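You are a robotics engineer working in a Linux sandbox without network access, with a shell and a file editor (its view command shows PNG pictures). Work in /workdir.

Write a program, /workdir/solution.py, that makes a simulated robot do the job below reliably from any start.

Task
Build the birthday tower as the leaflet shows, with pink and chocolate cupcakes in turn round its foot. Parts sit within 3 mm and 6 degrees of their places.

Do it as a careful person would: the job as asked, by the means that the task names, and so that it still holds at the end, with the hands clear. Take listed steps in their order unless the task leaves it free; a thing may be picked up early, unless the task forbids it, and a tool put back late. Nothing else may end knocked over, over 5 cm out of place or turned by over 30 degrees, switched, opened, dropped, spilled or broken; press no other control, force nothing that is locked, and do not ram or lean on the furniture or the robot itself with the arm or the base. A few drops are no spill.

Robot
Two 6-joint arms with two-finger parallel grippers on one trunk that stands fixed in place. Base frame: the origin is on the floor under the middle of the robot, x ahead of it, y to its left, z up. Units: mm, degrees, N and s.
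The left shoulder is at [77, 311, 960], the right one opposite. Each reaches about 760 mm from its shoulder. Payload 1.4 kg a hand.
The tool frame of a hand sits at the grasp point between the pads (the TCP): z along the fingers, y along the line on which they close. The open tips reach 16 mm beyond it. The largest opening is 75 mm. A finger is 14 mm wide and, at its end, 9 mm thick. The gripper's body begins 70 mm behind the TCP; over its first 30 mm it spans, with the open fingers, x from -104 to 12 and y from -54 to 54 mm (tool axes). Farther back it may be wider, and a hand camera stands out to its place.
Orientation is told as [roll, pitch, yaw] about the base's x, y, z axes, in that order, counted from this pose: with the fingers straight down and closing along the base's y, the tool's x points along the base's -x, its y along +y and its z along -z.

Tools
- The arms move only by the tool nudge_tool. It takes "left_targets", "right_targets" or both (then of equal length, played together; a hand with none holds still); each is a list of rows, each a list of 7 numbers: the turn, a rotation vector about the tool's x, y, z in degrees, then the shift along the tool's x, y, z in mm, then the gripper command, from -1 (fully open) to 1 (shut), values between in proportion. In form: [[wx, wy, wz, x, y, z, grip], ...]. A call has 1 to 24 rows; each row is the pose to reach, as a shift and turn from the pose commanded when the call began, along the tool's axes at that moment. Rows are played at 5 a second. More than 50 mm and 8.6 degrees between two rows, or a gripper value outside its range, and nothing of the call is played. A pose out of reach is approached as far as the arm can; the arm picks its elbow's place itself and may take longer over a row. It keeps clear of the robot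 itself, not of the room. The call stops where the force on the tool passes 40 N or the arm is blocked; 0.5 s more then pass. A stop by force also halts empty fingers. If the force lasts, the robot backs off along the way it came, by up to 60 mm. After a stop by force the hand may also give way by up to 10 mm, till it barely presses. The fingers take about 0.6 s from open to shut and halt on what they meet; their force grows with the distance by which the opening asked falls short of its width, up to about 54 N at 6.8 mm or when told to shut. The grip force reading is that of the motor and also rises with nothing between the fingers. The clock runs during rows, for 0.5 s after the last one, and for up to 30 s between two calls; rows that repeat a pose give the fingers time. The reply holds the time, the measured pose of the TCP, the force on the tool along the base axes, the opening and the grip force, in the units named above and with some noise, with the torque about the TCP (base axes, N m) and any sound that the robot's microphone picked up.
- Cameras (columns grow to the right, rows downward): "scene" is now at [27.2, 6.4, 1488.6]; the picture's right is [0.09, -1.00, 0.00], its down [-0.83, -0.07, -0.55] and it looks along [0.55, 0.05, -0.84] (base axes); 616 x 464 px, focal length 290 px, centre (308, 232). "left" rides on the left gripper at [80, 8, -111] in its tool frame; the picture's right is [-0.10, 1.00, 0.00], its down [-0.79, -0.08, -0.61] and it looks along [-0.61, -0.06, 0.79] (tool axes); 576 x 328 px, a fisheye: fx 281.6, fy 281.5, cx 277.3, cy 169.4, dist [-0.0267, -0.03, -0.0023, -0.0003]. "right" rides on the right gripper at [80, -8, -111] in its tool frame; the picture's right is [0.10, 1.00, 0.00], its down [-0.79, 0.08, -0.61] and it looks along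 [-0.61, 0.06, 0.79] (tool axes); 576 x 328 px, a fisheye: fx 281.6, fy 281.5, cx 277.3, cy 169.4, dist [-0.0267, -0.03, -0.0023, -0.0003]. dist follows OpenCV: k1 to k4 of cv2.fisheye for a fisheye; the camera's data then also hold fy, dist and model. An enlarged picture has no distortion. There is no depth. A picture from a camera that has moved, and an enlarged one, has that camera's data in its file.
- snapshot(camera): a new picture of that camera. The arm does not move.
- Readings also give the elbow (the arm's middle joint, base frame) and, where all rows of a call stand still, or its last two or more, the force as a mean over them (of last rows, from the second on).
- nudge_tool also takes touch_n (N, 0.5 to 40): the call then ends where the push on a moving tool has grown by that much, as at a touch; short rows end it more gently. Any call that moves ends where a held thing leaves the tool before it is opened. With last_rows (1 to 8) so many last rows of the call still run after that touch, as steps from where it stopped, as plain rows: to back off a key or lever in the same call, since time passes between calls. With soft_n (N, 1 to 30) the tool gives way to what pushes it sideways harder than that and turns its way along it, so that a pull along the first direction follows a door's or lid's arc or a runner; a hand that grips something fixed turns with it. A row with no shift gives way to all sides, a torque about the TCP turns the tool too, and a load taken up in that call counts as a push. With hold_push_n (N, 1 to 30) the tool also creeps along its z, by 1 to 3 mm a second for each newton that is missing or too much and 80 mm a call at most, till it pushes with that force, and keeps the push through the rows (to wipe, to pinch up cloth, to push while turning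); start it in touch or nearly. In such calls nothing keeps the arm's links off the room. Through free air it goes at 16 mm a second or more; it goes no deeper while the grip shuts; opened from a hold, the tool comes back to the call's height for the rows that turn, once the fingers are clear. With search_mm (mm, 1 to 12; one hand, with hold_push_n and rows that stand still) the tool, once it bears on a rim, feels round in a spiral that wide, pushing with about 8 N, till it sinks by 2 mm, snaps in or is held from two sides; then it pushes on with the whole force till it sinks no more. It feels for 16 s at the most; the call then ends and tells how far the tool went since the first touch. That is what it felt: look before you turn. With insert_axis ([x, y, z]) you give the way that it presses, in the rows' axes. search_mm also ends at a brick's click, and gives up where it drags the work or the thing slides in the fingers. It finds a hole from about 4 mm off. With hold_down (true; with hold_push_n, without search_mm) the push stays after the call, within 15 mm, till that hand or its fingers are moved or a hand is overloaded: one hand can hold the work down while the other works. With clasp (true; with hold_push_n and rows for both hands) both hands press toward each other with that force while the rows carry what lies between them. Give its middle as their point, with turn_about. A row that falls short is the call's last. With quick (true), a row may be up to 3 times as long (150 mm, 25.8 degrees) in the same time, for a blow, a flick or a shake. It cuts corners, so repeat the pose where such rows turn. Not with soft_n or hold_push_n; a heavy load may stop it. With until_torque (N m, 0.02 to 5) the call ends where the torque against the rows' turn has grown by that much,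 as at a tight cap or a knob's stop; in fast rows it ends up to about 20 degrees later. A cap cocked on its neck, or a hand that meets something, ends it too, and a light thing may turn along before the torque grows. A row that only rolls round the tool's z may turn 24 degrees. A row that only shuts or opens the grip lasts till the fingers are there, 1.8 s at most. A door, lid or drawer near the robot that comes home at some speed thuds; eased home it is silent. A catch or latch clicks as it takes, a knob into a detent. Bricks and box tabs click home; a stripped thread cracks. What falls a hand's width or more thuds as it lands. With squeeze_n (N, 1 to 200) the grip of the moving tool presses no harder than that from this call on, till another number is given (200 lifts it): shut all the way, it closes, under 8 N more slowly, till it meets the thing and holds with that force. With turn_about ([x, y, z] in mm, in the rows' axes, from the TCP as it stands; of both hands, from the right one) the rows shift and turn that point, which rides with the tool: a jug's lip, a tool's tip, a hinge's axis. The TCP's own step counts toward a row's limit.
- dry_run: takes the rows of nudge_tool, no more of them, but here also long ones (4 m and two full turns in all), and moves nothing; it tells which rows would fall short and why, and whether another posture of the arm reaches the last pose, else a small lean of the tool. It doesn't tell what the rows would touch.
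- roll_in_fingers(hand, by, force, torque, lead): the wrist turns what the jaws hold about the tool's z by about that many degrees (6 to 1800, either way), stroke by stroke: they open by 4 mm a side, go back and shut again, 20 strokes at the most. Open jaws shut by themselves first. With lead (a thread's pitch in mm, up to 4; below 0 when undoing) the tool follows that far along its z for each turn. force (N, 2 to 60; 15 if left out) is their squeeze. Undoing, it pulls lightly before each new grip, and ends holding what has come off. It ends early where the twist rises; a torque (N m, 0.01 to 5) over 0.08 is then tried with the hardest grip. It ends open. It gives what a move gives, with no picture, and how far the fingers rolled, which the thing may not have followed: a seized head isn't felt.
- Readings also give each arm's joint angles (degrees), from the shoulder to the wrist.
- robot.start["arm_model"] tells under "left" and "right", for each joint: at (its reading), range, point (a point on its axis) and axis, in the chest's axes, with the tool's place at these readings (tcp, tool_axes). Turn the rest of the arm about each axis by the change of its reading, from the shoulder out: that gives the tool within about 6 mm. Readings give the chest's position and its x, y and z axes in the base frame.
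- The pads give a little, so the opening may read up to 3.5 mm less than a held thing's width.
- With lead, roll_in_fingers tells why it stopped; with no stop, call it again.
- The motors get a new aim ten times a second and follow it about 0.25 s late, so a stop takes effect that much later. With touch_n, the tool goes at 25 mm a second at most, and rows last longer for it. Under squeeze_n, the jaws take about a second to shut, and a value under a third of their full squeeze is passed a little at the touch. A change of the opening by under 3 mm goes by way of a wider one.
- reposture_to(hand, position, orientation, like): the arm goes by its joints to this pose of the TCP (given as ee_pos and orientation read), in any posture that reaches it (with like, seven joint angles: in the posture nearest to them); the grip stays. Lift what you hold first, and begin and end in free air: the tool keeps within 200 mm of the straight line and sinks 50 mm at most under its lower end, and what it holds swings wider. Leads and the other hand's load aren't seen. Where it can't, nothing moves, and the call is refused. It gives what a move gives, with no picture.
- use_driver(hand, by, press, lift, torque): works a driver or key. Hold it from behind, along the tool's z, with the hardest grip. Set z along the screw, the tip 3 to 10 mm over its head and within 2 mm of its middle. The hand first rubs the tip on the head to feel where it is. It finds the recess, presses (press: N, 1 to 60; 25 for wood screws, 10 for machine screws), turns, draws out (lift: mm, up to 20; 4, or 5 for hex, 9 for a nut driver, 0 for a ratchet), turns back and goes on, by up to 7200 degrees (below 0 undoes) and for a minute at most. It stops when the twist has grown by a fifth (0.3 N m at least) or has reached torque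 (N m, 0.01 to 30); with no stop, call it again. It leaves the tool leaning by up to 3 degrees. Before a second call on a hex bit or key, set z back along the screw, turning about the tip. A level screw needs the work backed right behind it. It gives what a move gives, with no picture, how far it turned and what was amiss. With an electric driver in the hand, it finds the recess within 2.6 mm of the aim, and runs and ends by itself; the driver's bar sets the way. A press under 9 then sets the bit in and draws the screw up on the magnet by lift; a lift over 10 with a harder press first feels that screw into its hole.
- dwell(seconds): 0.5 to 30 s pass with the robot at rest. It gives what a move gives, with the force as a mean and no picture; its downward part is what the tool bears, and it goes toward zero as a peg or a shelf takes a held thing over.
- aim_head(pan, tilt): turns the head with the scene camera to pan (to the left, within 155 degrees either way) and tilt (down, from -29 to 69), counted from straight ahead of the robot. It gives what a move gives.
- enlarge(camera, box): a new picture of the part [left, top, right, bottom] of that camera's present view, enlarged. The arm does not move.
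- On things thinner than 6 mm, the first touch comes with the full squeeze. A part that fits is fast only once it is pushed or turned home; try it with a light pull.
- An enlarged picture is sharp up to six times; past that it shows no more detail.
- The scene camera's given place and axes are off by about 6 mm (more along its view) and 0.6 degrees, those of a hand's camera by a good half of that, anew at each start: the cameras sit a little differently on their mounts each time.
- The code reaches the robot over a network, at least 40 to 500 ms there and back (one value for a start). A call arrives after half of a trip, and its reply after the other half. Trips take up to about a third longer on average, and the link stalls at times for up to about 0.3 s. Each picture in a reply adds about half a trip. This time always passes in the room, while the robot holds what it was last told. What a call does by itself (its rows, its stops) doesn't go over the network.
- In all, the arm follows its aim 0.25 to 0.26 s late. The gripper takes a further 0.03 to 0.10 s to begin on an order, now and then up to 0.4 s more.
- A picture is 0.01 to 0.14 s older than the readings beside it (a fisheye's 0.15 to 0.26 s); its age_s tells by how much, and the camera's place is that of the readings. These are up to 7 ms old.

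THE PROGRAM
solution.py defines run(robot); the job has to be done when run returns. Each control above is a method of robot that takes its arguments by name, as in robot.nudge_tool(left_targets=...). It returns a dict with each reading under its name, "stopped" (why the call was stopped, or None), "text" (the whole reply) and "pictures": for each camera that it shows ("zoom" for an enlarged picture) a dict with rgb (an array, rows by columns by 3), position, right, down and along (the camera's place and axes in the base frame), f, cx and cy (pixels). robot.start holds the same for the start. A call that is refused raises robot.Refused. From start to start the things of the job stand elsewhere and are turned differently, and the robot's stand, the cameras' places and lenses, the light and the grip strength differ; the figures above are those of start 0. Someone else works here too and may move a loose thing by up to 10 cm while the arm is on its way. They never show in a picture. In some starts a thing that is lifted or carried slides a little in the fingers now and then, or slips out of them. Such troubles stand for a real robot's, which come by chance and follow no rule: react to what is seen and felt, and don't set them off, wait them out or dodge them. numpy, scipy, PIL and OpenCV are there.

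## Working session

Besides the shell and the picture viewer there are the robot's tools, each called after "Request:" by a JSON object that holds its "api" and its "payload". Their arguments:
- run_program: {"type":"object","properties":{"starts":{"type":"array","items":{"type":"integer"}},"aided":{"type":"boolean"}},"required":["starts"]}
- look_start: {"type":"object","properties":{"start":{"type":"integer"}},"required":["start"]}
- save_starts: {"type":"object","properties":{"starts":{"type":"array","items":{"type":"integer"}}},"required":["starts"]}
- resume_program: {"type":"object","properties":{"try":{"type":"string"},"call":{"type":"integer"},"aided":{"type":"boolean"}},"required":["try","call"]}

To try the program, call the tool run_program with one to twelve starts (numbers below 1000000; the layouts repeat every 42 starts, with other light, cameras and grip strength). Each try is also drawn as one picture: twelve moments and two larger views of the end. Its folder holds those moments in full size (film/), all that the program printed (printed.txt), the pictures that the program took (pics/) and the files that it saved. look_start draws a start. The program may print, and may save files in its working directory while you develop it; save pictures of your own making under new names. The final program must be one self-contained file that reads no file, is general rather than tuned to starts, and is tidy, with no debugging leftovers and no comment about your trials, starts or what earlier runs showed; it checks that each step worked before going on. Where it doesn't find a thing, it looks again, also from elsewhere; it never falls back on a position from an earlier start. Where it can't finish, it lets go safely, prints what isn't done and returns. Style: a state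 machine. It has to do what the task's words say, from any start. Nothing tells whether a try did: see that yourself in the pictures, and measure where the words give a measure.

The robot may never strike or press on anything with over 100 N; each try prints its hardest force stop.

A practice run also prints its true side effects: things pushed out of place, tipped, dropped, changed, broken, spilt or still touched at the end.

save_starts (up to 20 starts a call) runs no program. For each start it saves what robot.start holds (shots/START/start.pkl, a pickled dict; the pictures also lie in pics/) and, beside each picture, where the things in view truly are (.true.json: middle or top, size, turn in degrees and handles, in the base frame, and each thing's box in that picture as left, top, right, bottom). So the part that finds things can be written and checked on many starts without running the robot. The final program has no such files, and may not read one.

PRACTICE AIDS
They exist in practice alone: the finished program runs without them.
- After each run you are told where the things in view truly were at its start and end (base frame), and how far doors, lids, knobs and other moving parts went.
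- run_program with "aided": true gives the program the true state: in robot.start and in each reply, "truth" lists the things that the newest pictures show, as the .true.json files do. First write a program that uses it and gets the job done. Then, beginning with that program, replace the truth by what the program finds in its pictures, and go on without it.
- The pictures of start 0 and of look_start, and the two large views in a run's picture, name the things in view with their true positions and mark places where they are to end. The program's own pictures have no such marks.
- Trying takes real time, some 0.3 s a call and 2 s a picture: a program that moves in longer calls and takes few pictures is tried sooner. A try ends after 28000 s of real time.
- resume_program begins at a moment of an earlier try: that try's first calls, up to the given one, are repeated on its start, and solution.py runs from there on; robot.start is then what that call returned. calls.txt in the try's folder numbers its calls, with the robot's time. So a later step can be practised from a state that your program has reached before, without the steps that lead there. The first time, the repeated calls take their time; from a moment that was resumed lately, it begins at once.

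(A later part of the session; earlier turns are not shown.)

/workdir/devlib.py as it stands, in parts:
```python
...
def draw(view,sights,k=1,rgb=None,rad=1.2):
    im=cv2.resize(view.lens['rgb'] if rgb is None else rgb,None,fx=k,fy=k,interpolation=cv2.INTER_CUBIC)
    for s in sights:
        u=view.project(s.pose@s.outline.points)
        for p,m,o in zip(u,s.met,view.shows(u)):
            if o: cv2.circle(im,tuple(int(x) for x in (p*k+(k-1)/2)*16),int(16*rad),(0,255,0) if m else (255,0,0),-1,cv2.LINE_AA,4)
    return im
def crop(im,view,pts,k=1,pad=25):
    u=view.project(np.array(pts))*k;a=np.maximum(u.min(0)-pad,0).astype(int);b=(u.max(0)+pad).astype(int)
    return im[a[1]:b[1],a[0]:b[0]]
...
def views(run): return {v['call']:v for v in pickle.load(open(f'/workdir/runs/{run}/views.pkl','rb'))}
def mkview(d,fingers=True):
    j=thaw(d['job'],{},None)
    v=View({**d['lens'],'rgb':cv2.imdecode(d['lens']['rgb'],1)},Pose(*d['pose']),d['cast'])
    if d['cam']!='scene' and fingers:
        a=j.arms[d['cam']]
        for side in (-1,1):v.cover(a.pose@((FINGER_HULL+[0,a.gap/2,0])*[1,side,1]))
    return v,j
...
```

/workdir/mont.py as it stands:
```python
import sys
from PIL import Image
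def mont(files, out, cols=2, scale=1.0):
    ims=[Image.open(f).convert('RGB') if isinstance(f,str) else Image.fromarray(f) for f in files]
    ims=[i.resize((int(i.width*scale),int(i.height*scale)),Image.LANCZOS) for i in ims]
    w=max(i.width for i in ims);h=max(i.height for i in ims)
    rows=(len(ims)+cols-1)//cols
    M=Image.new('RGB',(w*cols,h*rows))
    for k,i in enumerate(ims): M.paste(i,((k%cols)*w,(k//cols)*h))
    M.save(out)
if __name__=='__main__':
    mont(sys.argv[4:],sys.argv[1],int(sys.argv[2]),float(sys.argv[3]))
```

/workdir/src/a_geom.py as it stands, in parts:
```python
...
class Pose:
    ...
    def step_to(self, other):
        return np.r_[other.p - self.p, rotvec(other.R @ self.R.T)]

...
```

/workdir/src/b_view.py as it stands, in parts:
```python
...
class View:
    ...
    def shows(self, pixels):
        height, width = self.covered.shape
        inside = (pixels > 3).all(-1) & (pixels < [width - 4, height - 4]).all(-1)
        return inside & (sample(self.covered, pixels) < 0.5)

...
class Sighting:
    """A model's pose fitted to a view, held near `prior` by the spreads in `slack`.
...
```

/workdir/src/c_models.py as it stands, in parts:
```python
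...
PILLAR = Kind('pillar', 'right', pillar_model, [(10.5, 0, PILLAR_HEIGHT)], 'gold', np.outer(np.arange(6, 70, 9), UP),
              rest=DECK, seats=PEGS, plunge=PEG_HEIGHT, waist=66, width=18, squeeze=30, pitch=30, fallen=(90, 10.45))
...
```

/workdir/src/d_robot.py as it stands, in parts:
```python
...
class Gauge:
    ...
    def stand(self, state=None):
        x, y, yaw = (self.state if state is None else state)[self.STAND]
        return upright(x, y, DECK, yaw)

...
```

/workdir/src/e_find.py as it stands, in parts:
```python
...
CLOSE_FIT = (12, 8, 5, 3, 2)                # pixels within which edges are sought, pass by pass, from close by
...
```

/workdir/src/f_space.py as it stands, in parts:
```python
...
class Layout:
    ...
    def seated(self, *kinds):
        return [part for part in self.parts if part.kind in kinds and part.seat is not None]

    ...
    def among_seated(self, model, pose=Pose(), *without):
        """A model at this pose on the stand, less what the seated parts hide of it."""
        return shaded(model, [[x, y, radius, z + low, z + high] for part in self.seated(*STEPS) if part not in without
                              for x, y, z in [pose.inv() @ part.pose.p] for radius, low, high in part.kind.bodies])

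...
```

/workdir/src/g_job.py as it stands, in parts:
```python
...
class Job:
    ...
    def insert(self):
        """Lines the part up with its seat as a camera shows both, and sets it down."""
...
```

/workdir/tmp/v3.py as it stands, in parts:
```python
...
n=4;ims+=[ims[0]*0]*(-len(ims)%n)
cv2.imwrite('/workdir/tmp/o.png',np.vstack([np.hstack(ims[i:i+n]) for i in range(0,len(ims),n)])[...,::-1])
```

Request:
{"api": "run_program", "payload": {"starts": [85,88,91,94,97,100,104,105,108,111]}}

```text
start 85: the program ran to its end; ended at 1097 s after 562 calls; force stops 0; side effects: none; picture: runs/069_start85/film.png
truly, at the start (base frame, mm): blue tower stand middle [373.0, -45.0, 759.0], turned -13.0 degrees; pink cupcake middle [317.0, 284.0, 769.0], turned -3.0 degrees; chocolate cupcake middle [313.0, 206.0, 769.0], turned 44.0 degrees; pink cupcake middle [389.0, 202.0, 769.0], turned 91.0 degrees; chocolate cupcake middle [393.0, 279.0, 769.0], turned 138.0 degrees; pink cupcake middle [469.0, 275.0, 769.0], turned -175.0 degrees; chocolate cupcake middle [459.0, 172.0, 769.0], turned -101.0 degrees; pink cupcake middle [549.0, 288.0, 769.0], turned 37.0 degrees; chocolate cupcake middle [541.0, 193.0, 769.0], turned -34.0 degrees; gold pillar middle [366.0, -261.0, 809.0], turned -100.0 degrees; striped candle middle [317.0, -252.0, 786.0], turned -100.0 degrees; gold pillar middle [358.0, -308.0, 809.0], turned -100.0 degrees; striped candle middle [309.0, -300.0, 786.0], turned -100.0 degrees; gold pillar middle [350.0, -355.0, 809.0], turned -100.0 degrees; striped candle middle [301.0, -347.0, 786.0], turned -100.0 degrees; gold pillar middle [342.0, -403.0, 809.0], turned -100.0 degrees
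truly, at the end (base frame, mm): blue tower stand middle [452.0, 2.0, 759.0], turned -94.0 degrees; pink cupcake middle [459.0, 99.0, 787.0], turned 169.0 degrees; chocolate cupcake middle [378.0, -65.0, 787.0], turned 117.0 degrees; pink cupcake middle [550.0, -3.0, 787.0], turned -135.0 degrees; chocolate cupcake middle [518.0, -71.0, 787.0], turned -87.0 degrees; pink cupcake middle [447.0, -97.0, 787.0], turned 34.0 degrees; chocolate cupcake middle [526.0, 68.0, 787.0], turned 141.0 degrees; pink cupcake middle [353.0, 6.0, 787.0], turned 152.0 degrees; chocolate cupcake middle [385.0, 77.0, 787.0], turned -69.0 degrees; gold pillar middle [421.0, 35.0, 810.0], turned -144.0 degrees; striped candle middle [467.0, -20.0, 949.0], turned -108.0 degrees; gold pillar middle [417.0, -29.0, 810.0], turned 165.0 degrees; striped candle middle [430.0, 22.0, 949.0], turned -24.0 degrees; gold pillar middle [491.0, 35.0, 810.0], turned -177.0 degrees; striped candle middle [427.0, -18.0, 949.0], turned -18.0 degrees; gold pillar middle [481.0, -32.0, 810.0], turned 180.0 degrees
The tower is built.

start 88: the program ran to its end; ended at 937 s after 538 calls; force stops 0; side effects: none; picture: runs/069_start88/film.png
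truly, at the start (base frame, mm): blue tower stand middle [528.0, 56.0, 759.0], turned 8.0 degrees; pink cupcake middle [419.0, 403.0, 769.0], turned -7.0 degrees; chocolate cupcake middle [409.0, 326.0, 769.0], turned 40.0 degrees; pink cupcake middle [484.0, 316.0, 769.0], turned 87.0 degrees; chocolate cupcake middle [495.0, 393.0, 769.0], turned 134.0 degrees; pink cupcake middle [570.0, 384.0, 769.0], turned -179.0 degrees; chocolate cupcake middle [560.0, 306.0, 769.0], turned -132.0 degrees; pink cupcake middle [663.0, 394.0, 769.0], turned 40.0 degrees; chocolate cupcake middle [635.0, 296.0, 769.0], turned -38.0 degrees; gold pillar middle [458.0, -170.0, 809.0], turned -94.0 degrees; striped candle middle [409.0, -167.0, 786.0], turned -94.0 degrees; gold pillar middle [455.0, -218.0, 809.0], turned -94.0 degrees; striped candle middle [406.0, -215.0, 786.0], turned -94.0 degrees; gold pillar middle [452.0, -266.0, 809.0], turned -94.0 degrees; striped candle middle [403.0, -263.0, 786.0], turned -94.0 degrees; gold pillar middle [449.0, -314.0, 809.0], turned -94.0 degrees
truly, at the end (base frame, mm): blue tower stand middle [487.0, 2.0, 759.0], turned 50.0 degrees; pink cupcake middle [422.0, -73.0, 787.0], turned -29.0 degrees; pink cupcake middle [411.0, 64.0, 787.0], turned 159.0 degrees; chocolate cupcake middle [494.0, -95.0, 787.0], turned -147.0 degrees; pink cupcake middle [562.0, -63.0, 787.0], turned -35.0 degrees; chocolate cupcake middle [389.0, -5.0, 787.0], turned -131.0 degrees; pink cupcake middle [550.0, 76.0, 787.0], turned -159.0 degrees; chocolate cupcake middle [476.0, 99.0, 787.0], turned -119.0 degrees; gold pillar middle [491.0, -43.0, 809.0], turned -42.0 degrees; striped candle middle [460.0, 0.0, 948.0], turned -83.0 degrees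; gold pillar middle [442.0, -2.0, 809.0], turned -61.0 degrees; striped candle middle [491.0, -26.0, 948.0], turned -79.0 degrees; gold pillar middle [532.0, 6.0, 809.0], turned -73.0 degrees; striped candle middle [486.0, 31.0, 948.0], turned -65.0 degrees; gold pillar middle [483.0, 47.0, 809.0], turned -55.0 degrees; striped candle middle [516.0, 5.0, 948.0], turned -59.0 degrees
The tower is built.

start 91: the program ran to its end; ended at 1092 s after 592 calls; force stops 0; side effects: none; picture: runs/069_start91/film.png
truly, at the start (base frame, mm): blue tower stand middle [505.0, -45.0, 759.0], turned 90.0 degrees; pink cupcake middle [437.0, 281.0, 769.0], turned 8.0 degrees; chocolate cupcake middle [447.0, 204.0, 769.0], turned 55.0 degrees; pink cupcake middle [522.0, 214.0, 769.0], turned 102.0 degrees; chocolate cupcake middle [512.0, 291.0, 769.0], turned 149.0 degrees; pink cupcake middle [587.0, 301.0, 769.0], turned -164.0 degrees; chocolate cupcake middle [598.0, 224.0, 769.0], turned -117.0 degrees; pink cupcake middle [663.0, 311.0, 769.0], turned -70.0 degrees; chocolate cupcake middle [697.0, 215.0, 769.0], turned 83.0 degrees; gold pillar middle [487.0, -289.0, 809.0], turned -94.0 degrees; striped candle middle [437.0, -285.0, 786.0], turned -94.0 degrees; gold pillar middle [483.0, -337.0, 809.0], turned -94.0 degrees; striped candle middle [433.0, -333.0, 786.0], turned -94.0 degrees; gold pillar middle [480.0, -385.0, 809.0], turned -94.0 degrees; striped candle middle [430.0, -381.0, 786.0], turned -94.0 degrees; gold pillar middle [476.0, -433.0, 809.0], turned -94.0 degrees
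truly, at the end (base frame, mm): blue tower stand middle [500.0, -8.0, 759.0], turned 141.0 degrees; pink cupcake middle [438.0, -83.0, 787.0], turned -51.0 degrees; chocolate cupcake middle [599.0, 1.0, 787.0], turned -105.0 degrees; pink cupcake middle [423.0, 55.0, 787.0], turned -166.0 degrees; chocolate cupcake middle [509.0, -106.0, 787.0], turned -119.0 degrees; pink cupcake middle [577.0, -70.0, 787.0], turned -3.0 degrees; chocolate cupcake middle [402.0, -17.0, 787.0], turned -104.0 degrees; pink cupcake middle [564.0, 67.0, 787.0], turned 109.0 degrees; chocolate cupcake middle [490.0, 90.0, 787.0], turned 6.0 degrees; gold pillar middle [505.0, -53.0, 809.0], turned -19.0 degrees; striped candle middle [473.0, -10.0, 948.0], turned -60.0 degrees; gold pillar middle [456.0, -12.0, 809.0], turned -62.0 degrees; striped candle middle [504.0, -35.0, 948.0], turned -54.0 degrees; gold pillar middle [546.0, -3.0, 809.0], turned -65.0 degrees; striped candle middle [498.0, 21.0, 948.0], turned -49.0 degrees; gold pillar middle [496.0, 38.0, 809.0], turned -57.0 degrees
The tower is built.

start 94: the program ran to its end; ended at 1185 s after 628 calls; force stops 0; side effects: none; picture: runs/069_start94/film.png
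truly, at the start (base frame, mm): blue tower stand middle [482.0, 95.0, 759.0], turned 175.0 degrees; pink cupcake middle [396.0, 421.0, 769.0], turned 3.0 degrees; chocolate cupcake middle [386.0, 335.0, 769.0], turned -101.0 degrees; pink cupcake middle [476.0, 347.0, 769.0], turned 97.0 degrees; chocolate cupcake middle [472.0, 425.0, 769.0], turned 144.0 degrees; pink cupcake middle [548.0, 429.0, 769.0], turned -169.0 degrees; chocolate cupcake middle [552.0, 351.0, 769.0], turned -122.0 degrees; pink cupcake middle [624.0, 433.0, 769.0], turned -75.0 degrees; chocolate cupcake middle [628.0, 355.0, 769.0], turned -28.0 degrees; gold pillar middle [415.0, -129.0, 809.0], turned -103.0 degrees; striped candle middle [366.0, -117.0, 786.0], turned -103.0 degrees; gold pillar middle [403.0, -175.0, 809.0], turned -103.0 degrees; striped candle middle [355.0, -164.0, 786.0], turned -103.0 degrees; gold pillar middle [392.0, -222.0, 809.0], turned -103.0 degrees; striped candle middle [344.0, -210.0, 786.0], turned -103.0 degrees; gold pillar middle [381.0, -269.0, 809.0], turned -103.0 degrees
truly, at the end (base frame, mm): blue tower stand middle [445.0, 73.0, 759.0], turned 128.0 degrees; pink cupcake middle [385.0, 152.0, 787.0], turned -77.0 degrees; chocolate cupcake middle [435.0, -25.0, 787.0], turned -28.0 degrees; pink cupcake middle [521.0, 133.0, 787.0], turned -104.0 degrees; chocolate cupcake middle [544.0, 62.0, 787.0], turned -59.0 degrees; pink cupcake middle [507.0, -2.0, 787.0], turned 2.0 degrees; chocolate cupcake middle [457.0, 172.0, 787.0], turned 136.0 degrees; pink cupcake middle [369.0, 12.0, 787.0], turned 5.0 degrees; chocolate cupcake middle [347.0, 86.0, 787.0], turned -42.0 degrees; gold pillar middle [401.0, 79.0, 809.0], turned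 -140.0 degrees; striped candle middle [443.0, 46.0, 948.0], turned -90.0 degrees; gold pillar middle [451.0, 119.0, 809.0], turned -144.0 degrees; striped candle middle [418.0, 78.0, 948.0], turned -84.0 degrees; gold pillar middle [440.0, 29.0, 809.0], turned -156.0 degrees; striped candle middle [474.0, 71.0, 948.0], turned -90.0 degrees; gold pillar middle [490.0, 68.0, 809.0], turned -130.0 degrees
Setback: the right hand does not come to rest in its place.
The tower is built.

start 97: the program ran to its end; ended at 1016 s after 563 calls; force stops 0; side effects: none; picture: runs/069_start97/film.png
truly, at the start (base frame, mm): blue tower stand middle [452.0, -115.0, 759.0], turned -95.0 degrees; pink cupcake middle [367.0, 233.0, 769.0], turned 0.0 degrees; chocolate cupcake middle [366.0, 155.0, 769.0], turned 47.0 degrees; pink cupcake middle [442.0, 155.0, 769.0], turned 94.0 degrees; chocolate cupcake middle [443.0, 233.0, 769.0], turned 141.0 degrees; pink cupcake middle [519.0, 233.0, 769.0], turned -172.0 degrees; chocolate cupcake middle [518.0, 155.0, 769.0], turned -125.0 degrees; pink cupcake middle [595.0, 259.0, 769.0], turned -42.0 degrees; chocolate cupcake middle [594.0, 154.0, 769.0], turned -31.0 degrees; gold pillar middle [387.0, -294.0, 809.0], turned -93.0 degrees; striped candle middle [337.0, -292.0, 786.0], turned -93.0 degrees; gold pillar middle [385.0, -342.0, 809.0], turned -93.0 degrees; striped candle middle [335.0, -340.0, 786.0], turned -93.0 degrees; gold pillar middle [382.0, -390.0, 809.0], turned -93.0 degrees; striped candle middle [332.0, -387.0, 786.0], turned -93.0 degrees; gold pillar middle [380.0, -438.0, 809.0], turned -93.0 degrees
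truly, at the end (base frame, mm): blue tower stand middle [435.0, -65.0, 759.0], turned -48.0 degrees; pink cupcake middle [362.0, -128.0, 787.0], turned -62.0 degrees; chocolate cupcake middle [534.0, -72.0, 787.0], turned -114.0 degrees; pink cupcake middle [370.0, 8.0, 787.0], turned 133.0 degrees; chocolate cupcake middle [428.0, -163.0, 787.0], turned -123.0 degrees; pink cupcake middle [501.0, -140.0, 787.0], turned -19.0 degrees; chocolate cupcake middle [338.0, -58.0, 787.0], turned -114.0 degrees; pink cupcake middle [510.0, -2.0, 787.0], turned 128.0 degrees; chocolate cupcake middle [440.0, 34.0, 787.0], turned -111.0 degrees; gold pillar middle [438.0, -20.0, 809.0], turned 46.0 degrees; striped candle middle [407.0, -62.0, 948.0], turned -65.0 degrees; gold pillar middle [480.0, -68.0, 809.0], turned 41.0 degrees; striped candle middle [434.0, -93.0, 948.0], turned -48.0 degrees; gold pillar middle [390.0, -62.0, 809.0], turned 50.0 degrees; striped candle middle [464.0, -67.0, 948.0], turned -43.0 degrees; gold pillar middle [432.0, -110.0, 809.0], turned 8.0 degrees
Setback: the stand is not where it was.
The tower is built.

start 100: the program ran to its end; ended at 1076 s after 625 calls; force stops 0; side effects: none; picture: runs/069_start100/film.png
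truly, at the start (base frame, mm): blue tower stand middle [503.0, -110.0, 759.0], turned 86.0 degrees; pink cupcake middle [410.0, 199.0, 769.0], turned 0.0 degrees; chocolate cupcake middle [410.0, 121.0, 769.0], turned 47.0 degrees; pink cupcake middle [486.0, 121.0, 769.0], turned 94.0 degrees; chocolate cupcake middle [486.0, 199.0, 769.0], turned 141.0 degrees; pink cupcake middle [562.0, 199.0, 769.0], turned -172.0 degrees; chocolate cupcake middle [559.0, 95.0, 769.0], turned -51.0 degrees; pink cupcake middle [638.0, 199.0, 769.0], turned -78.0 degrees; chocolate cupcake middle [638.0, 121.0, 769.0], turned -31.0 degrees; gold pillar middle [451.0, -332.0, 809.0], turned -93.0 degrees; striped candle middle [401.0, -329.0, 786.0], turned -93.0 degrees; gold pillar middle [449.0, -380.0, 809.0], turned -93.0 degrees; striped candle middle [399.0, -377.0, 786.0], turned -93.0 degrees; gold pillar middle [446.0, -428.0, 809.0], turned -93.0 degrees; striped candle middle [396.0, -425.0, 786.0], turned -93.0 degrees; gold pillar middle [444.0, -476.0, 809.0], turned -93.0 degrees
truly, at the end (base frame, mm): blue tower stand middle [473.0, -108.0, 759.0], turned -166.0 degrees; pink cupcake middle [494.0, -203.0, 787.0], turned 71.0 degrees; chocolate cupcake middle [525.0, -25.0, 787.0], turned -46.0 degrees; pink cupcake middle [377.0, -131.0, 787.0], turned -170.0 degrees; chocolate cupcake middle [556.0, -161.0, 787.0], turned -60.0 degrees; pink cupcake middle [570.0, -85.0, 787.0], turned 40.0 degrees; chocolate cupcake middle [420.0, -191.0, 787.0], turned 31.0 degrees; pink cupcake middle [451.0, -11.0, 787.0], turned -152.0 degrees; chocolate cupcake middle [388.0, -56.0, 787.0], turned -58.0 degrees; gold pillar middle [434.0, -84.0, 809.0], turned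 99.0 degrees; striped candle middle [459.0, -132.0, 948.0], turned -49.0 degrees; gold pillar middle [497.0, -69.0, 809.0], turned 88.0 degrees; striped candle middle [449.0, -93.0, 948.0], turned -43.0 degrees; gold pillar middle [449.0, -147.0, 809.0], turned 103.0 degrees; striped candle middle [488.0, -83.0, 948.0], turned -48.0 degrees; gold pillar middle [511.0, -131.0, 809.0], turned 64.0 degrees
Setback: the pink cupcake slipped out.
The tower is built.

start 104: the program ran to its end; ended at 1045 s after 568 calls; force stops 0; side effects: none; picture: runs/069_start104/film.png
truly, at the start (base frame, mm): blue tower stand middle [501.0, -114.0, 759.0], turned -95.0 degrees; pink cupcake middle [425.0, 239.0, 769.0], turned -34.0 degrees; chocolate cupcake middle [435.0, 150.0, 769.0], turned -35.0 degrees; pink cupcake middle [509.0, 137.0, 769.0], turned 102.0 degrees; chocolate cupcake middle [522.0, 241.0, 769.0], turned 137.0 degrees; pink cupcake middle [598.0, 236.0, 769.0], turned -176.0 degrees; chocolate cupcake middle [592.0, 158.0, 769.0], turned -129.0 degrees; pink cupcake middle [674.0, 230.0, 769.0], turned -82.0 degrees; chocolate cupcake middle [668.0, 152.0, 769.0], turned -35.0 degrees; gold pillar middle [493.0, -328.0, 809.0], turned -94.0 degrees; striped candle middle [443.0, -325.0, 786.0], turned -94.0 degrees; gold pillar middle [490.0, -376.0, 809.0], turned -94.0 degrees; striped candle middle [440.0, -373.0, 786.0], turned -94.0 degrees; gold pillar middle [487.0, -424.0, 809.0], turned -94.0 degrees; striped candle middle [437.0, -421.0, 786.0], turned -94.0 degrees; gold pillar middle [484.0, -472.0, 809.0], turned -94.0 degrees
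truly, at the end (base frame, mm): blue tower stand middle [484.0, -71.0, 759.0], turned -54.0 degrees; pink cupcake middle [402.0, -128.0, 787.0], turned -50.0 degrees; chocolate cupcake middle [579.0, -87.0, 787.0], turned 156.0 degrees; pink cupcake middle [426.0, 8.0, 787.0], turned 133.0 degrees; chocolate cupcake middle [467.0, -167.0, 787.0], turned -138.0 degrees; pink cupcake middle [541.0, -152.0, 787.0], turned -20.0 degrees; chocolate cupcake middle [386.0, -55.0, 787.0], turned -127.0 degrees; chocolate cupcake middle [499.0, 25.0, 787.0], turned -89.0 degrees; gold pillar middle [491.0, -26.0, 809.0], turned 45.0 degrees; striped candle middle [456.0, -66.0, 948.0], turned -59.0 degrees; gold pillar middle [528.0, -78.0, 809.0], turned 28.0 degrees; striped candle middle [480.0, -98.0, 948.0], turned -55.0 degrees; gold pillar middle [439.0, -64.0, 809.0], turned 38.0 degrees; striped candle middle [513.0, -74.0, 948.0], turned -49.0 degrees; gold pillar middle [477.0, -115.0, 809.0], turned -1.0 degrees; striped candle middle [489.0, -42.0, 948.0], turned -37.0 degrees
The tower is built.

start 105: the program ran to its end; ended at 1288 s after 623 calls; force stops 0; side effects: none; picture: runs/069_start105/film.png
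truly, at the start (base frame, mm): blue tower stand middle [453.0, 103.0, 759.0], turned -179.0 degrees; pink cupcake middle [363.0, 434.0, 769.0], turned -3.0 degrees; chocolate cupcake middle [352.0, 338.0, 769.0], turned -12.0 degrees; pink cupcake middle [435.0, 352.0, 769.0], turned 91.0 degrees; chocolate cupcake middle [439.0, 430.0, 769.0], turned 138.0 degrees; pink cupcake middle [515.0, 426.0, 769.0], turned -175.0 degrees; chocolate cupcake middle [511.0, 348.0, 769.0], turned -128.0 degrees; pink cupcake middle [586.0, 431.0, 769.0], turned 127.0 degrees; chocolate cupcake middle [587.0, 344.0, 769.0], turned -34.0 degrees; gold pillar middle [350.0, -93.0, 809.0], turned -91.0 degrees; striped candle middle [300.0, -91.0, 786.0], turned -91.0 degrees; gold pillar middle [349.0, -141.0, 809.0], turned -91.0 degrees; striped candle middle [299.0, -139.0, 786.0], turned -91.0 degrees; gold pillar middle [348.0, -189.0, 809.0], turned -91.0 degrees; striped candle middle [298.0, -187.0, 786.0], turned -91.0 degrees; gold pillar middle [346.0, -237.0, 809.0], turned -91.0 degrees
truly, at the end (base frame, mm): blue tower stand middle [471.0, 76.0, 759.0], turned -155.0 degrees; pink cupcake middle [382.0, 33.0, 787.0], turned -56.0 degrees; chocolate cupcake middle [439.0, -16.0, 787.0], turned 60.0 degrees; pink cupcake middle [427.0, 163.0, 787.0], turned 129.0 degrees; chocolate cupcake middle [563.0, 43.0, 787.0], turned -76.0 degrees; pink cupcake middle [515.0, -14.0, 787.0], turned -61.0 degrees; chocolate cupcake middle [502.0, 170.0, 787.0], turned 115.0 degrees; pink cupcake middle [561.0, 118.0, 787.0], turned -106.0 degrees; chocolate cupcake middle [377.0, 110.0, 787.0], turned -71.0 degrees; gold pillar middle [456.0, 33.0, 809.0], turned -39.0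 degrees; striped candle middle [462.0, 50.0, 948.0], turned -103.0 degrees; gold pillar middle [428.0, 91.0, 809.0], turned -69.0 degrees; striped candle middle [445.0, 86.0, 948.0], turned -97.0 degrees; gold pillar middle [514.0, 61.0, 809.0], turned -77.0 degrees; striped candle middle [498.0, 68.0, 948.0], turned -116.0 degrees; gold pillar middle [486.0, 119.0, 809.0], turned -42.0 degrees
Setback: the chocolate cupcake is not where it was.
The tower is built.

start 108: the program ran to its end; ended at 1079 s after 643 calls; force stops 0; side effects: none; picture: runs/069_start108/film.png
truly, at the start (base frame, mm): blue tower stand middle [605.0, -77.0, 759.0], turned -87.0 degrees; pink cupcake middle [492.0, 250.0, 769.0], turned -10.0 degrees; chocolate cupcake middle [479.0, 173.0, 769.0], turned 37.0 degrees; pink cupcake middle [553.0, 160.0, 769.0], turned 84.0 degrees; chocolate cupcake middle [567.0, 236.0, 769.0], turned 131.0 degrees; pink cupcake middle [642.0, 223.0, 769.0], turned 178.0 degrees; chocolate cupcake middle [628.0, 146.0, 769.0], turned -135.0 degrees; pink cupcake middle [717.0, 209.0, 769.0], turned -88.0 degrees; chocolate cupcake middle [718.0, 131.0, 769.0], turned 21.0 degrees; gold pillar middle [504.0, -311.0, 809.0], turned -100.0 degrees; striped candle middle [455.0, -303.0, 786.0], turned -100.0 degrees; gold pillar middle [496.0, -359.0, 809.0], turned -100.0 degrees; striped candle middle [447.0, -350.0, 786.0], turned -100.0 degrees; gold pillar middle [488.0, -406.0, 809.0], turned -100.0 degrees; striped candle middle [438.0, -397.0, 786.0], turned -100.0 degrees; gold pillar middle [480.0, -453.0, 809.0], turned -100.0 degrees
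truly, at the end (base frame, mm): blue tower stand middle [527.0, -73.0, 759.0], turned -56.0 degrees; pink cupcake middle [445.0, -129.0, 787.0], turned 14.0 degrees; chocolate cupcake middle [622.0, -93.0, 787.0], turned -135.0 degrees; pink cupcake middle [471.0, 7.0, 787.0], turned 108.0 degrees; chocolate cupcake middle [508.0, -169.0, 787.0], turned -140.0 degrees; pink cupcake middle [581.0, -153.0, 787.0], turned -26.0 degrees; chocolate cupcake middle [431.0, -53.0, 787.0], turned -169.0 degrees; chocolate cupcake middle [544.0, 22.0, 787.0], turned -32.0 degrees; gold pillar middle [518.0, -117.0, 809.0], turned -41.0 degrees; striped candle middle [500.0, -67.0, 948.0], turned -70.0 degrees; gold pillar middle [483.0, -64.0, 809.0], turned -76.0 degrees; striped candle middle [522.0, -101.0, 948.0], turned -67.0 degrees; gold pillar middle [571.0, -82.0, 809.0], turned -103.0 degrees; striped candle middle [533.0, -45.0, 948.0], turned -49.0 degrees; gold pillar middle [535.0, -28.0, 809.0], turned -65.0 degrees; striped candle middle [556.0, -79.0, 948.0], turned -50.0 degrees
Setback: the right hand does not come to rest in its place.
Setback: the chocolate cupcake is not where it was.
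The tower is built.

start 111: the program ran to its end; ended at 1113 s after 615 calls; force stops 0; side effects: none; picture: runs/069_start111/film.png
truly, at the start (base frame, mm): blue tower stand middle [455.0, -40.0, 759.0], turned 169.0 degrees; pink cupcake middle [449.0, 290.0, 769.0], turned -2.0 degrees; chocolate cupcake middle [446.0, 212.0, 769.0], turned 45.0 degrees; pink cupcake middle [522.0, 209.0, 769.0], turned 92.0 degrees; chocolate cupcake middle [525.0, 287.0, 769.0], turned 139.0 degrees; pink cupcake middle [601.0, 285.0, 769.0], turned -174.0 degrees; chocolate cupcake middle [598.0, 207.0, 769.0], turned -127.0 degrees; pink cupcake middle [688.0, 289.0, 769.0], turned 0.0 degrees; chocolate cupcake middle [674.0, 204.0, 769.0], turned -33.0 degrees; gold pillar middle [489.0, -257.0, 809.0], turned -111.0 degrees; striped candle middle [442.0, -240.0, 786.0], turned -111.0 degrees; gold pillar middle [472.0, -302.0, 809.0], turned -111.0 degrees; striped candle middle [425.0, -285.0, 786.0], turned -111.0 degrees; gold pillar middle [455.0, -347.0, 809.0], turned -111.0 degrees; striped candle middle [409.0, -330.0, 786.0], turned -111.0 degrees; gold pillar middle [439.0, -392.0, 809.0], turned -111.0 degrees
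truly, at the end (base frame, mm): blue tower stand middle [490.0, 7.0, 759.0], turned 150.0 degrees; pink cupcake middle [405.0, 57.0, 787.0], turned -49.0 degrees; chocolate cupcake middle [517.0, -88.0, 787.0], turned 163.0 degrees; pink cupcake middle [540.0, 93.0, 787.0], turned -129.0 degrees; chocolate cupcake middle [585.0, 33.0, 787.0], turned -24.0 degrees; pink cupcake middle [577.0, -41.0, 787.0], turned 46.0 degrees; chocolate cupcake middle [463.0, 103.0, 787.0], turned 170.0 degrees; pink cupcake middle [443.0, -78.0, 787.0], turned 132.0 degrees; chocolate cupcake middle [453.0, 297.0, 766.0], turned 107.0 degrees; gold pillar middle [447.0, -4.0, 809.0], turned -98.0 degrees; striped candle middle [442.0, -241.0, 786.0], turned -110.0 degrees; gold pillar middle [479.0, 51.0, 809.0], turned -128.0 degrees; striped candle middle [426.0, -286.0, 786.0], turned -110.0 degrees; gold pillar middle [502.0, -36.0, 809.0], turned -136.0 degrees; striped candle middle [409.0, -331.0, 786.0], turned -110.0 degrees; gold pillar middle [534.0, 19.0, 809.0], turned -138.0 degrees
Setback: the stand is not where it was.
The chocolate cupcake does not sit in its place and is gripped again.
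Setback: the chocolate cupcake slipped out.
Not done: 1 of 4 (chocolate cupcake) not in place.
Not done: 1 of 1 (cake) not in place.
Not done: 4 of 4 (candle) not in place.
```

```bash
cd /workdir; awk '/plan cake/{f=1} f' runs/069_start85/notes.txt | cut -c1-170 | head -64; ls runs/069_start85/film
```

```text
444 881 plan cake [ 539.32 -315.55  785.  ] 0 6.99 0.0
444 881 STATE fetch_cake
446 895 lagging [ 0.52  0.18 -0.76  1.23  0.04  1.21]
448 897 part 0.76 [ 9.49  2.19  0.24 -0.14 -0.48 -0.  ]
449 901 lagging [ 0.33  0.3   0.   -0.45  0.16  0.63]
453 907   settle 3 [ 0.27  2.64 -0.86] [0.49 0.97 0.22] [ 0.34 -0.27 -0.21]
454 908 closing 4.8 [ 2.44 -1.26  5.92  0.03 -0.82  0.09]
455 911 lifted 4.8 [-1.2   1.84 54.63 -0.23  0.42  0.11] [ 0.54 -0.03  0.31 -0.96  0.1   1.02]
455 911 STATE carry
455 911 carry 4.24 0.97
456 916 lagging [-0.15  0.44  1.17  0.65 -0.11  1.38]
457 918 STATE insert
458 918 pillar 0.98 [-1.11 -0.98  2.41]
458 918 pillar 0.89 [-0.21  0.17  2.35]
459 918 above 0.96 [ -5.03 -10.24  -0.    -0.18  -1.08  -0.56]
459 918 stand scene 0.98 [-0.58 -0.17  0.72  0.07  0.26 -0.04]
459 918 seat [-9.03 -9.65 11.44] 1.37
460 921 lagging [-0.02  0.11  0.5  -0.25  0.04  0.65]
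462 925   settle 1 [1.63 0.28 1.58] [0.39 0.02 0.26] [ 0.27 -0.15 -0.18]
463 927 insert [ 1.35  0.47 -0.59] [-0.38  0.89 -0.19]
463 927 STATE release
466 931 lagging [-0.52  0.33  0.34 -1.88 -0.47  0.  ]
467 933 STATE inspect
468 933 placed 0.96
468 933 STATE choose
468 933 STATE survey
470 941 lagging [ 0.62 -0.4  -0.38 -1.33 -0.53  0.27]
478 944 survey stand 0.98 [-0.05 -0.02 -0.06  0.07  0.1   0.04]
478 944 seated pink cupcake 0.87 [ 1.51 -0.59  0.14  0.4   0.18 -0.  ]
478 944 seated pink cupcake 0.92 [ 1.93 -1.03  0.04 -0.01 -0.04 -0.  ]
478 944 seated pink cupcake 0.87 [-0.11 -1.34  0.1   0.8   0.01 -0.  ]
478 944 seated chocolate cupcake 0.7 [ 0.01 -1.74  0.01  0.04 -0.01  0.  ]
478 944 seated chocolate cupcake 0.86 [ 2.69  0.48  0.3   0.07  0.16 -0.  ]
478 944 seated chocolate cupcake 0.87 [-0.39  1.3  -0.02 -0.02  0.09 -0.  ]
478 944 seated cake 0.96 [-0.62 -0.96  0.25  0.46 -1.28  0.47]
478 944 survey pillar 0
478 944 survey cake 0
478 944 survey candle 4 (0.84, [315.0, -249.0, 762.0]) (0.79, [308.0, -296.0, 762.0]) (0.77, [292.0, -391.0, 762.0]) (0.76, [300.0, -343.0, 762.0])
478 944 survey pink cupcake 0
478 944 survey chocolate cupcake 0
478 944 STATE choose
478 944 plan candle [ 291.66 -390.76  762.  ] 3 8.0 35.0
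478 944 STATE fetch
481 955 part 0.86 [-1.46 -0.52 -0.39 -0.02  0.1   4.72]
483 959   settle 1 [1.82 0.13 1.  ] [ 0.25  0.4  -0.24] [-0.1   0.16 -0.09]
484 961 gap 6.2 [-1.88  0.76 -1.12 -0.01  0.61 -0.17]
485 963 STATE carry
485 963 carry 8.0 0.01
487 971 lagging [-0.07  0.24  0.82  0.39 -0.17 -0.3 ]
488 973 STATE insert
489 973 held 0.68 [-0.07  0.08 -0.15 -0.02  0.2   0.01] 6.2 39.5
489 973 slid 0.68 [ 0.    0.07 -0.3  -0.02  0.18  0.01]
489 973 in hand [-0.03  0.08  0.14 -0.1   0.17  0.  ]
489 973 cake 0.91 [-1.12  0.23  2.38  0.44 -0.55  0.53]
489 973 seat [-0.53  0.7  24.33] 0.57
491 977   settle 1 [-0.1  -0.15  1.5 ] [-0.48 -0.24  0.47] [0.35 0.13 0.04]
492 979 insert [ 1.29  1.18 -0.78] [-0.2   0.56  0.18]
493 979 grip (0.7647058823529411, 0.06228628774704248) (0.8571428571428571, 0.004301904564158576)
493 979 STATE release
496 984 lagging [-0.06  0.06 -0.75  0.45  0.   -0.  ]
497 986 STATE inspect
498 986 placed 0.86
498 986 STATE choose
498 986 plan candle [ 315.37 -248.95  762.  ] 2 8.0 30.0
00_0s.png
01_46s.png
02_85s.png
03_133s.png
04_193s.png
05_274s.png
06_341s.png
07_469s.png
08_650s.png
09_806s.png
10_943s.png
11_1097s.png
```

View /workdir/runs/069_start85/film.png

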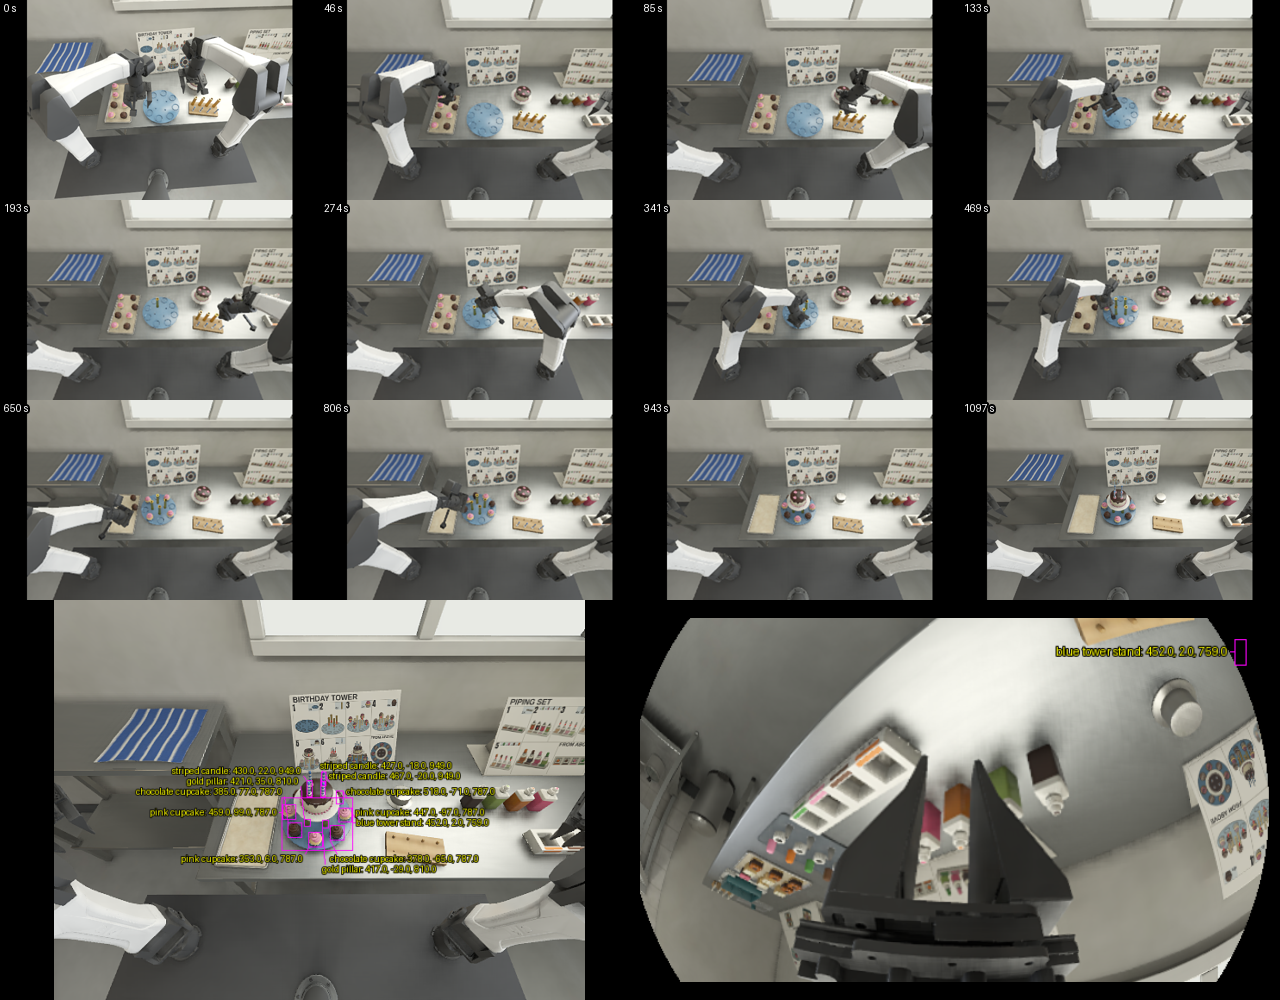

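```bash
cd /workdir; cat > tmp/s1.py <<'EOF'
import sys;sys.path.insert(0,'/workdir')
from devlib import *
run=sys.argv[1];V=views(run);ims=[]
print([(c,V[c]['cam'][0]) for c in V if c>int(sys.argv[2])-25][:22])
for c in map(int,sys.argv[2:]):
    v,j=mkview(V[c]);S=j.gauge.stand();ss=[]
    for p in j.layout.seated(PILLAR):
        pose=j.layout.pose(p);s=Sighting(v,j.layout.among_seated(pillar_model,p.pose,p),pose,[2,2,1,5,5,3],CLOSE_FIT);ss.append(s)
        print(c,pose.p.round(),round(s.share,2),v.shows(s.outline.pixels).sum(),pose.step_to(s.pose).round(1))
    im=draw(v,[],1);im=crop(im,v,[S.p+[x,y,z] for x in(-70,70) for y in(-70,70) for z in(0,130)],1,5)
    im=(255*(cv2.resize(im,(700,int(700*im.shape[0]/im.shape[1])),interpolation=cv2.INTER_CUBIC)/255.)**0.7).astype('u1')
    im=np.pad(im[:600],((0,max(0,600-im.shape[0])),(0,0),(0,0)))
    cv2.putText(im,str(c),(5,20),0,0.7,(255,255,0),2);ims.append(im)
n=2;ims+=[ims[0]*0]*(-len(ims)%n)
cv2.imwrite('/workdir/tmp/o.png',np.vstack([np.hstack(ims[i:i+n]) for i in range(0,len(ims),n)])[...,::-1])
EOF
export OMP_NUM_THREADS=1; python3 tmp/s1.py 069_start85 444 458 459 468
```

```text
[(425, 'l'), (430, 'l'), (434, 'l'), (436, 'l'), (444, 's'), (448, 'r'), (458, 'r'), (459, 's'), (468, 's'), (478, 's'), (481, 'r'), (489, 'r'), (493, 'r'), (498, 'r'), (502, 'r'), (509, 'r'), (512, 'r'), (516, 'r'), (519, 'r'), (526, 'r'), (532, 'r'), (536, 'r')]
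444 [478. -28. 762.] 0.81 59 [ 0.3 -0.3  0.   0.1  0.1  0. ]
444 [482.  36. 762.] 0.75 65 [ 1.   0.7  0.2  0.5 -0.3  0. ]
444 [415. -24. 762.] 0.72 75 [ 1.3 -0.2  0.1  0.3 -0.6  0. ]
444 [418.  40. 762.] 0.77 75 [ 1.2  0.1  0.1  0.4 -0.5  0. ]
458 [478. -28. 762.] 0.96 57 [-0.   0.5  0.9 -4.3  3.3 -0. ]
458 [482.  36. 762.] 1.0 60 [ 0.3  1.4  1.2 -6.1  2.   0. ]
458 [414. -25. 762.] 0.79 48 [ 0.1  1.9  1.  -2.7 -0.6  0. ]Traceback (most recent call last):
  File "/workdir/tmp/s1.py", line 8, in <module>
    pose=j.layout.pose(p);s=Sighting(v,j.layout.among_seated(pillar_model,p.pose,p),pose,[2,2,1,5,5,3],CLOSE_FIT);ss.append(s)
                            ~~~~~~~~^^^^^^^^^^^^^^^^^^^^^^^^^^^^^^^^^^^^^^^^^^^^^^^^^^^^^^^^^^^^^^^^^^^^^^^^^^^^^
  File "/workdir/src/b_view.py", line 148, in __init__
    found, strength = outline.trace(max(reach, int(2 * outline.stray.max())))
                                                       ~~~~~~~~~~~~~~~~~^^
    return umr_maximum(a, axis, None, out, keepdims, initial, where)
ValueError: zero-size array to reduction operation maximum which has no identity
```

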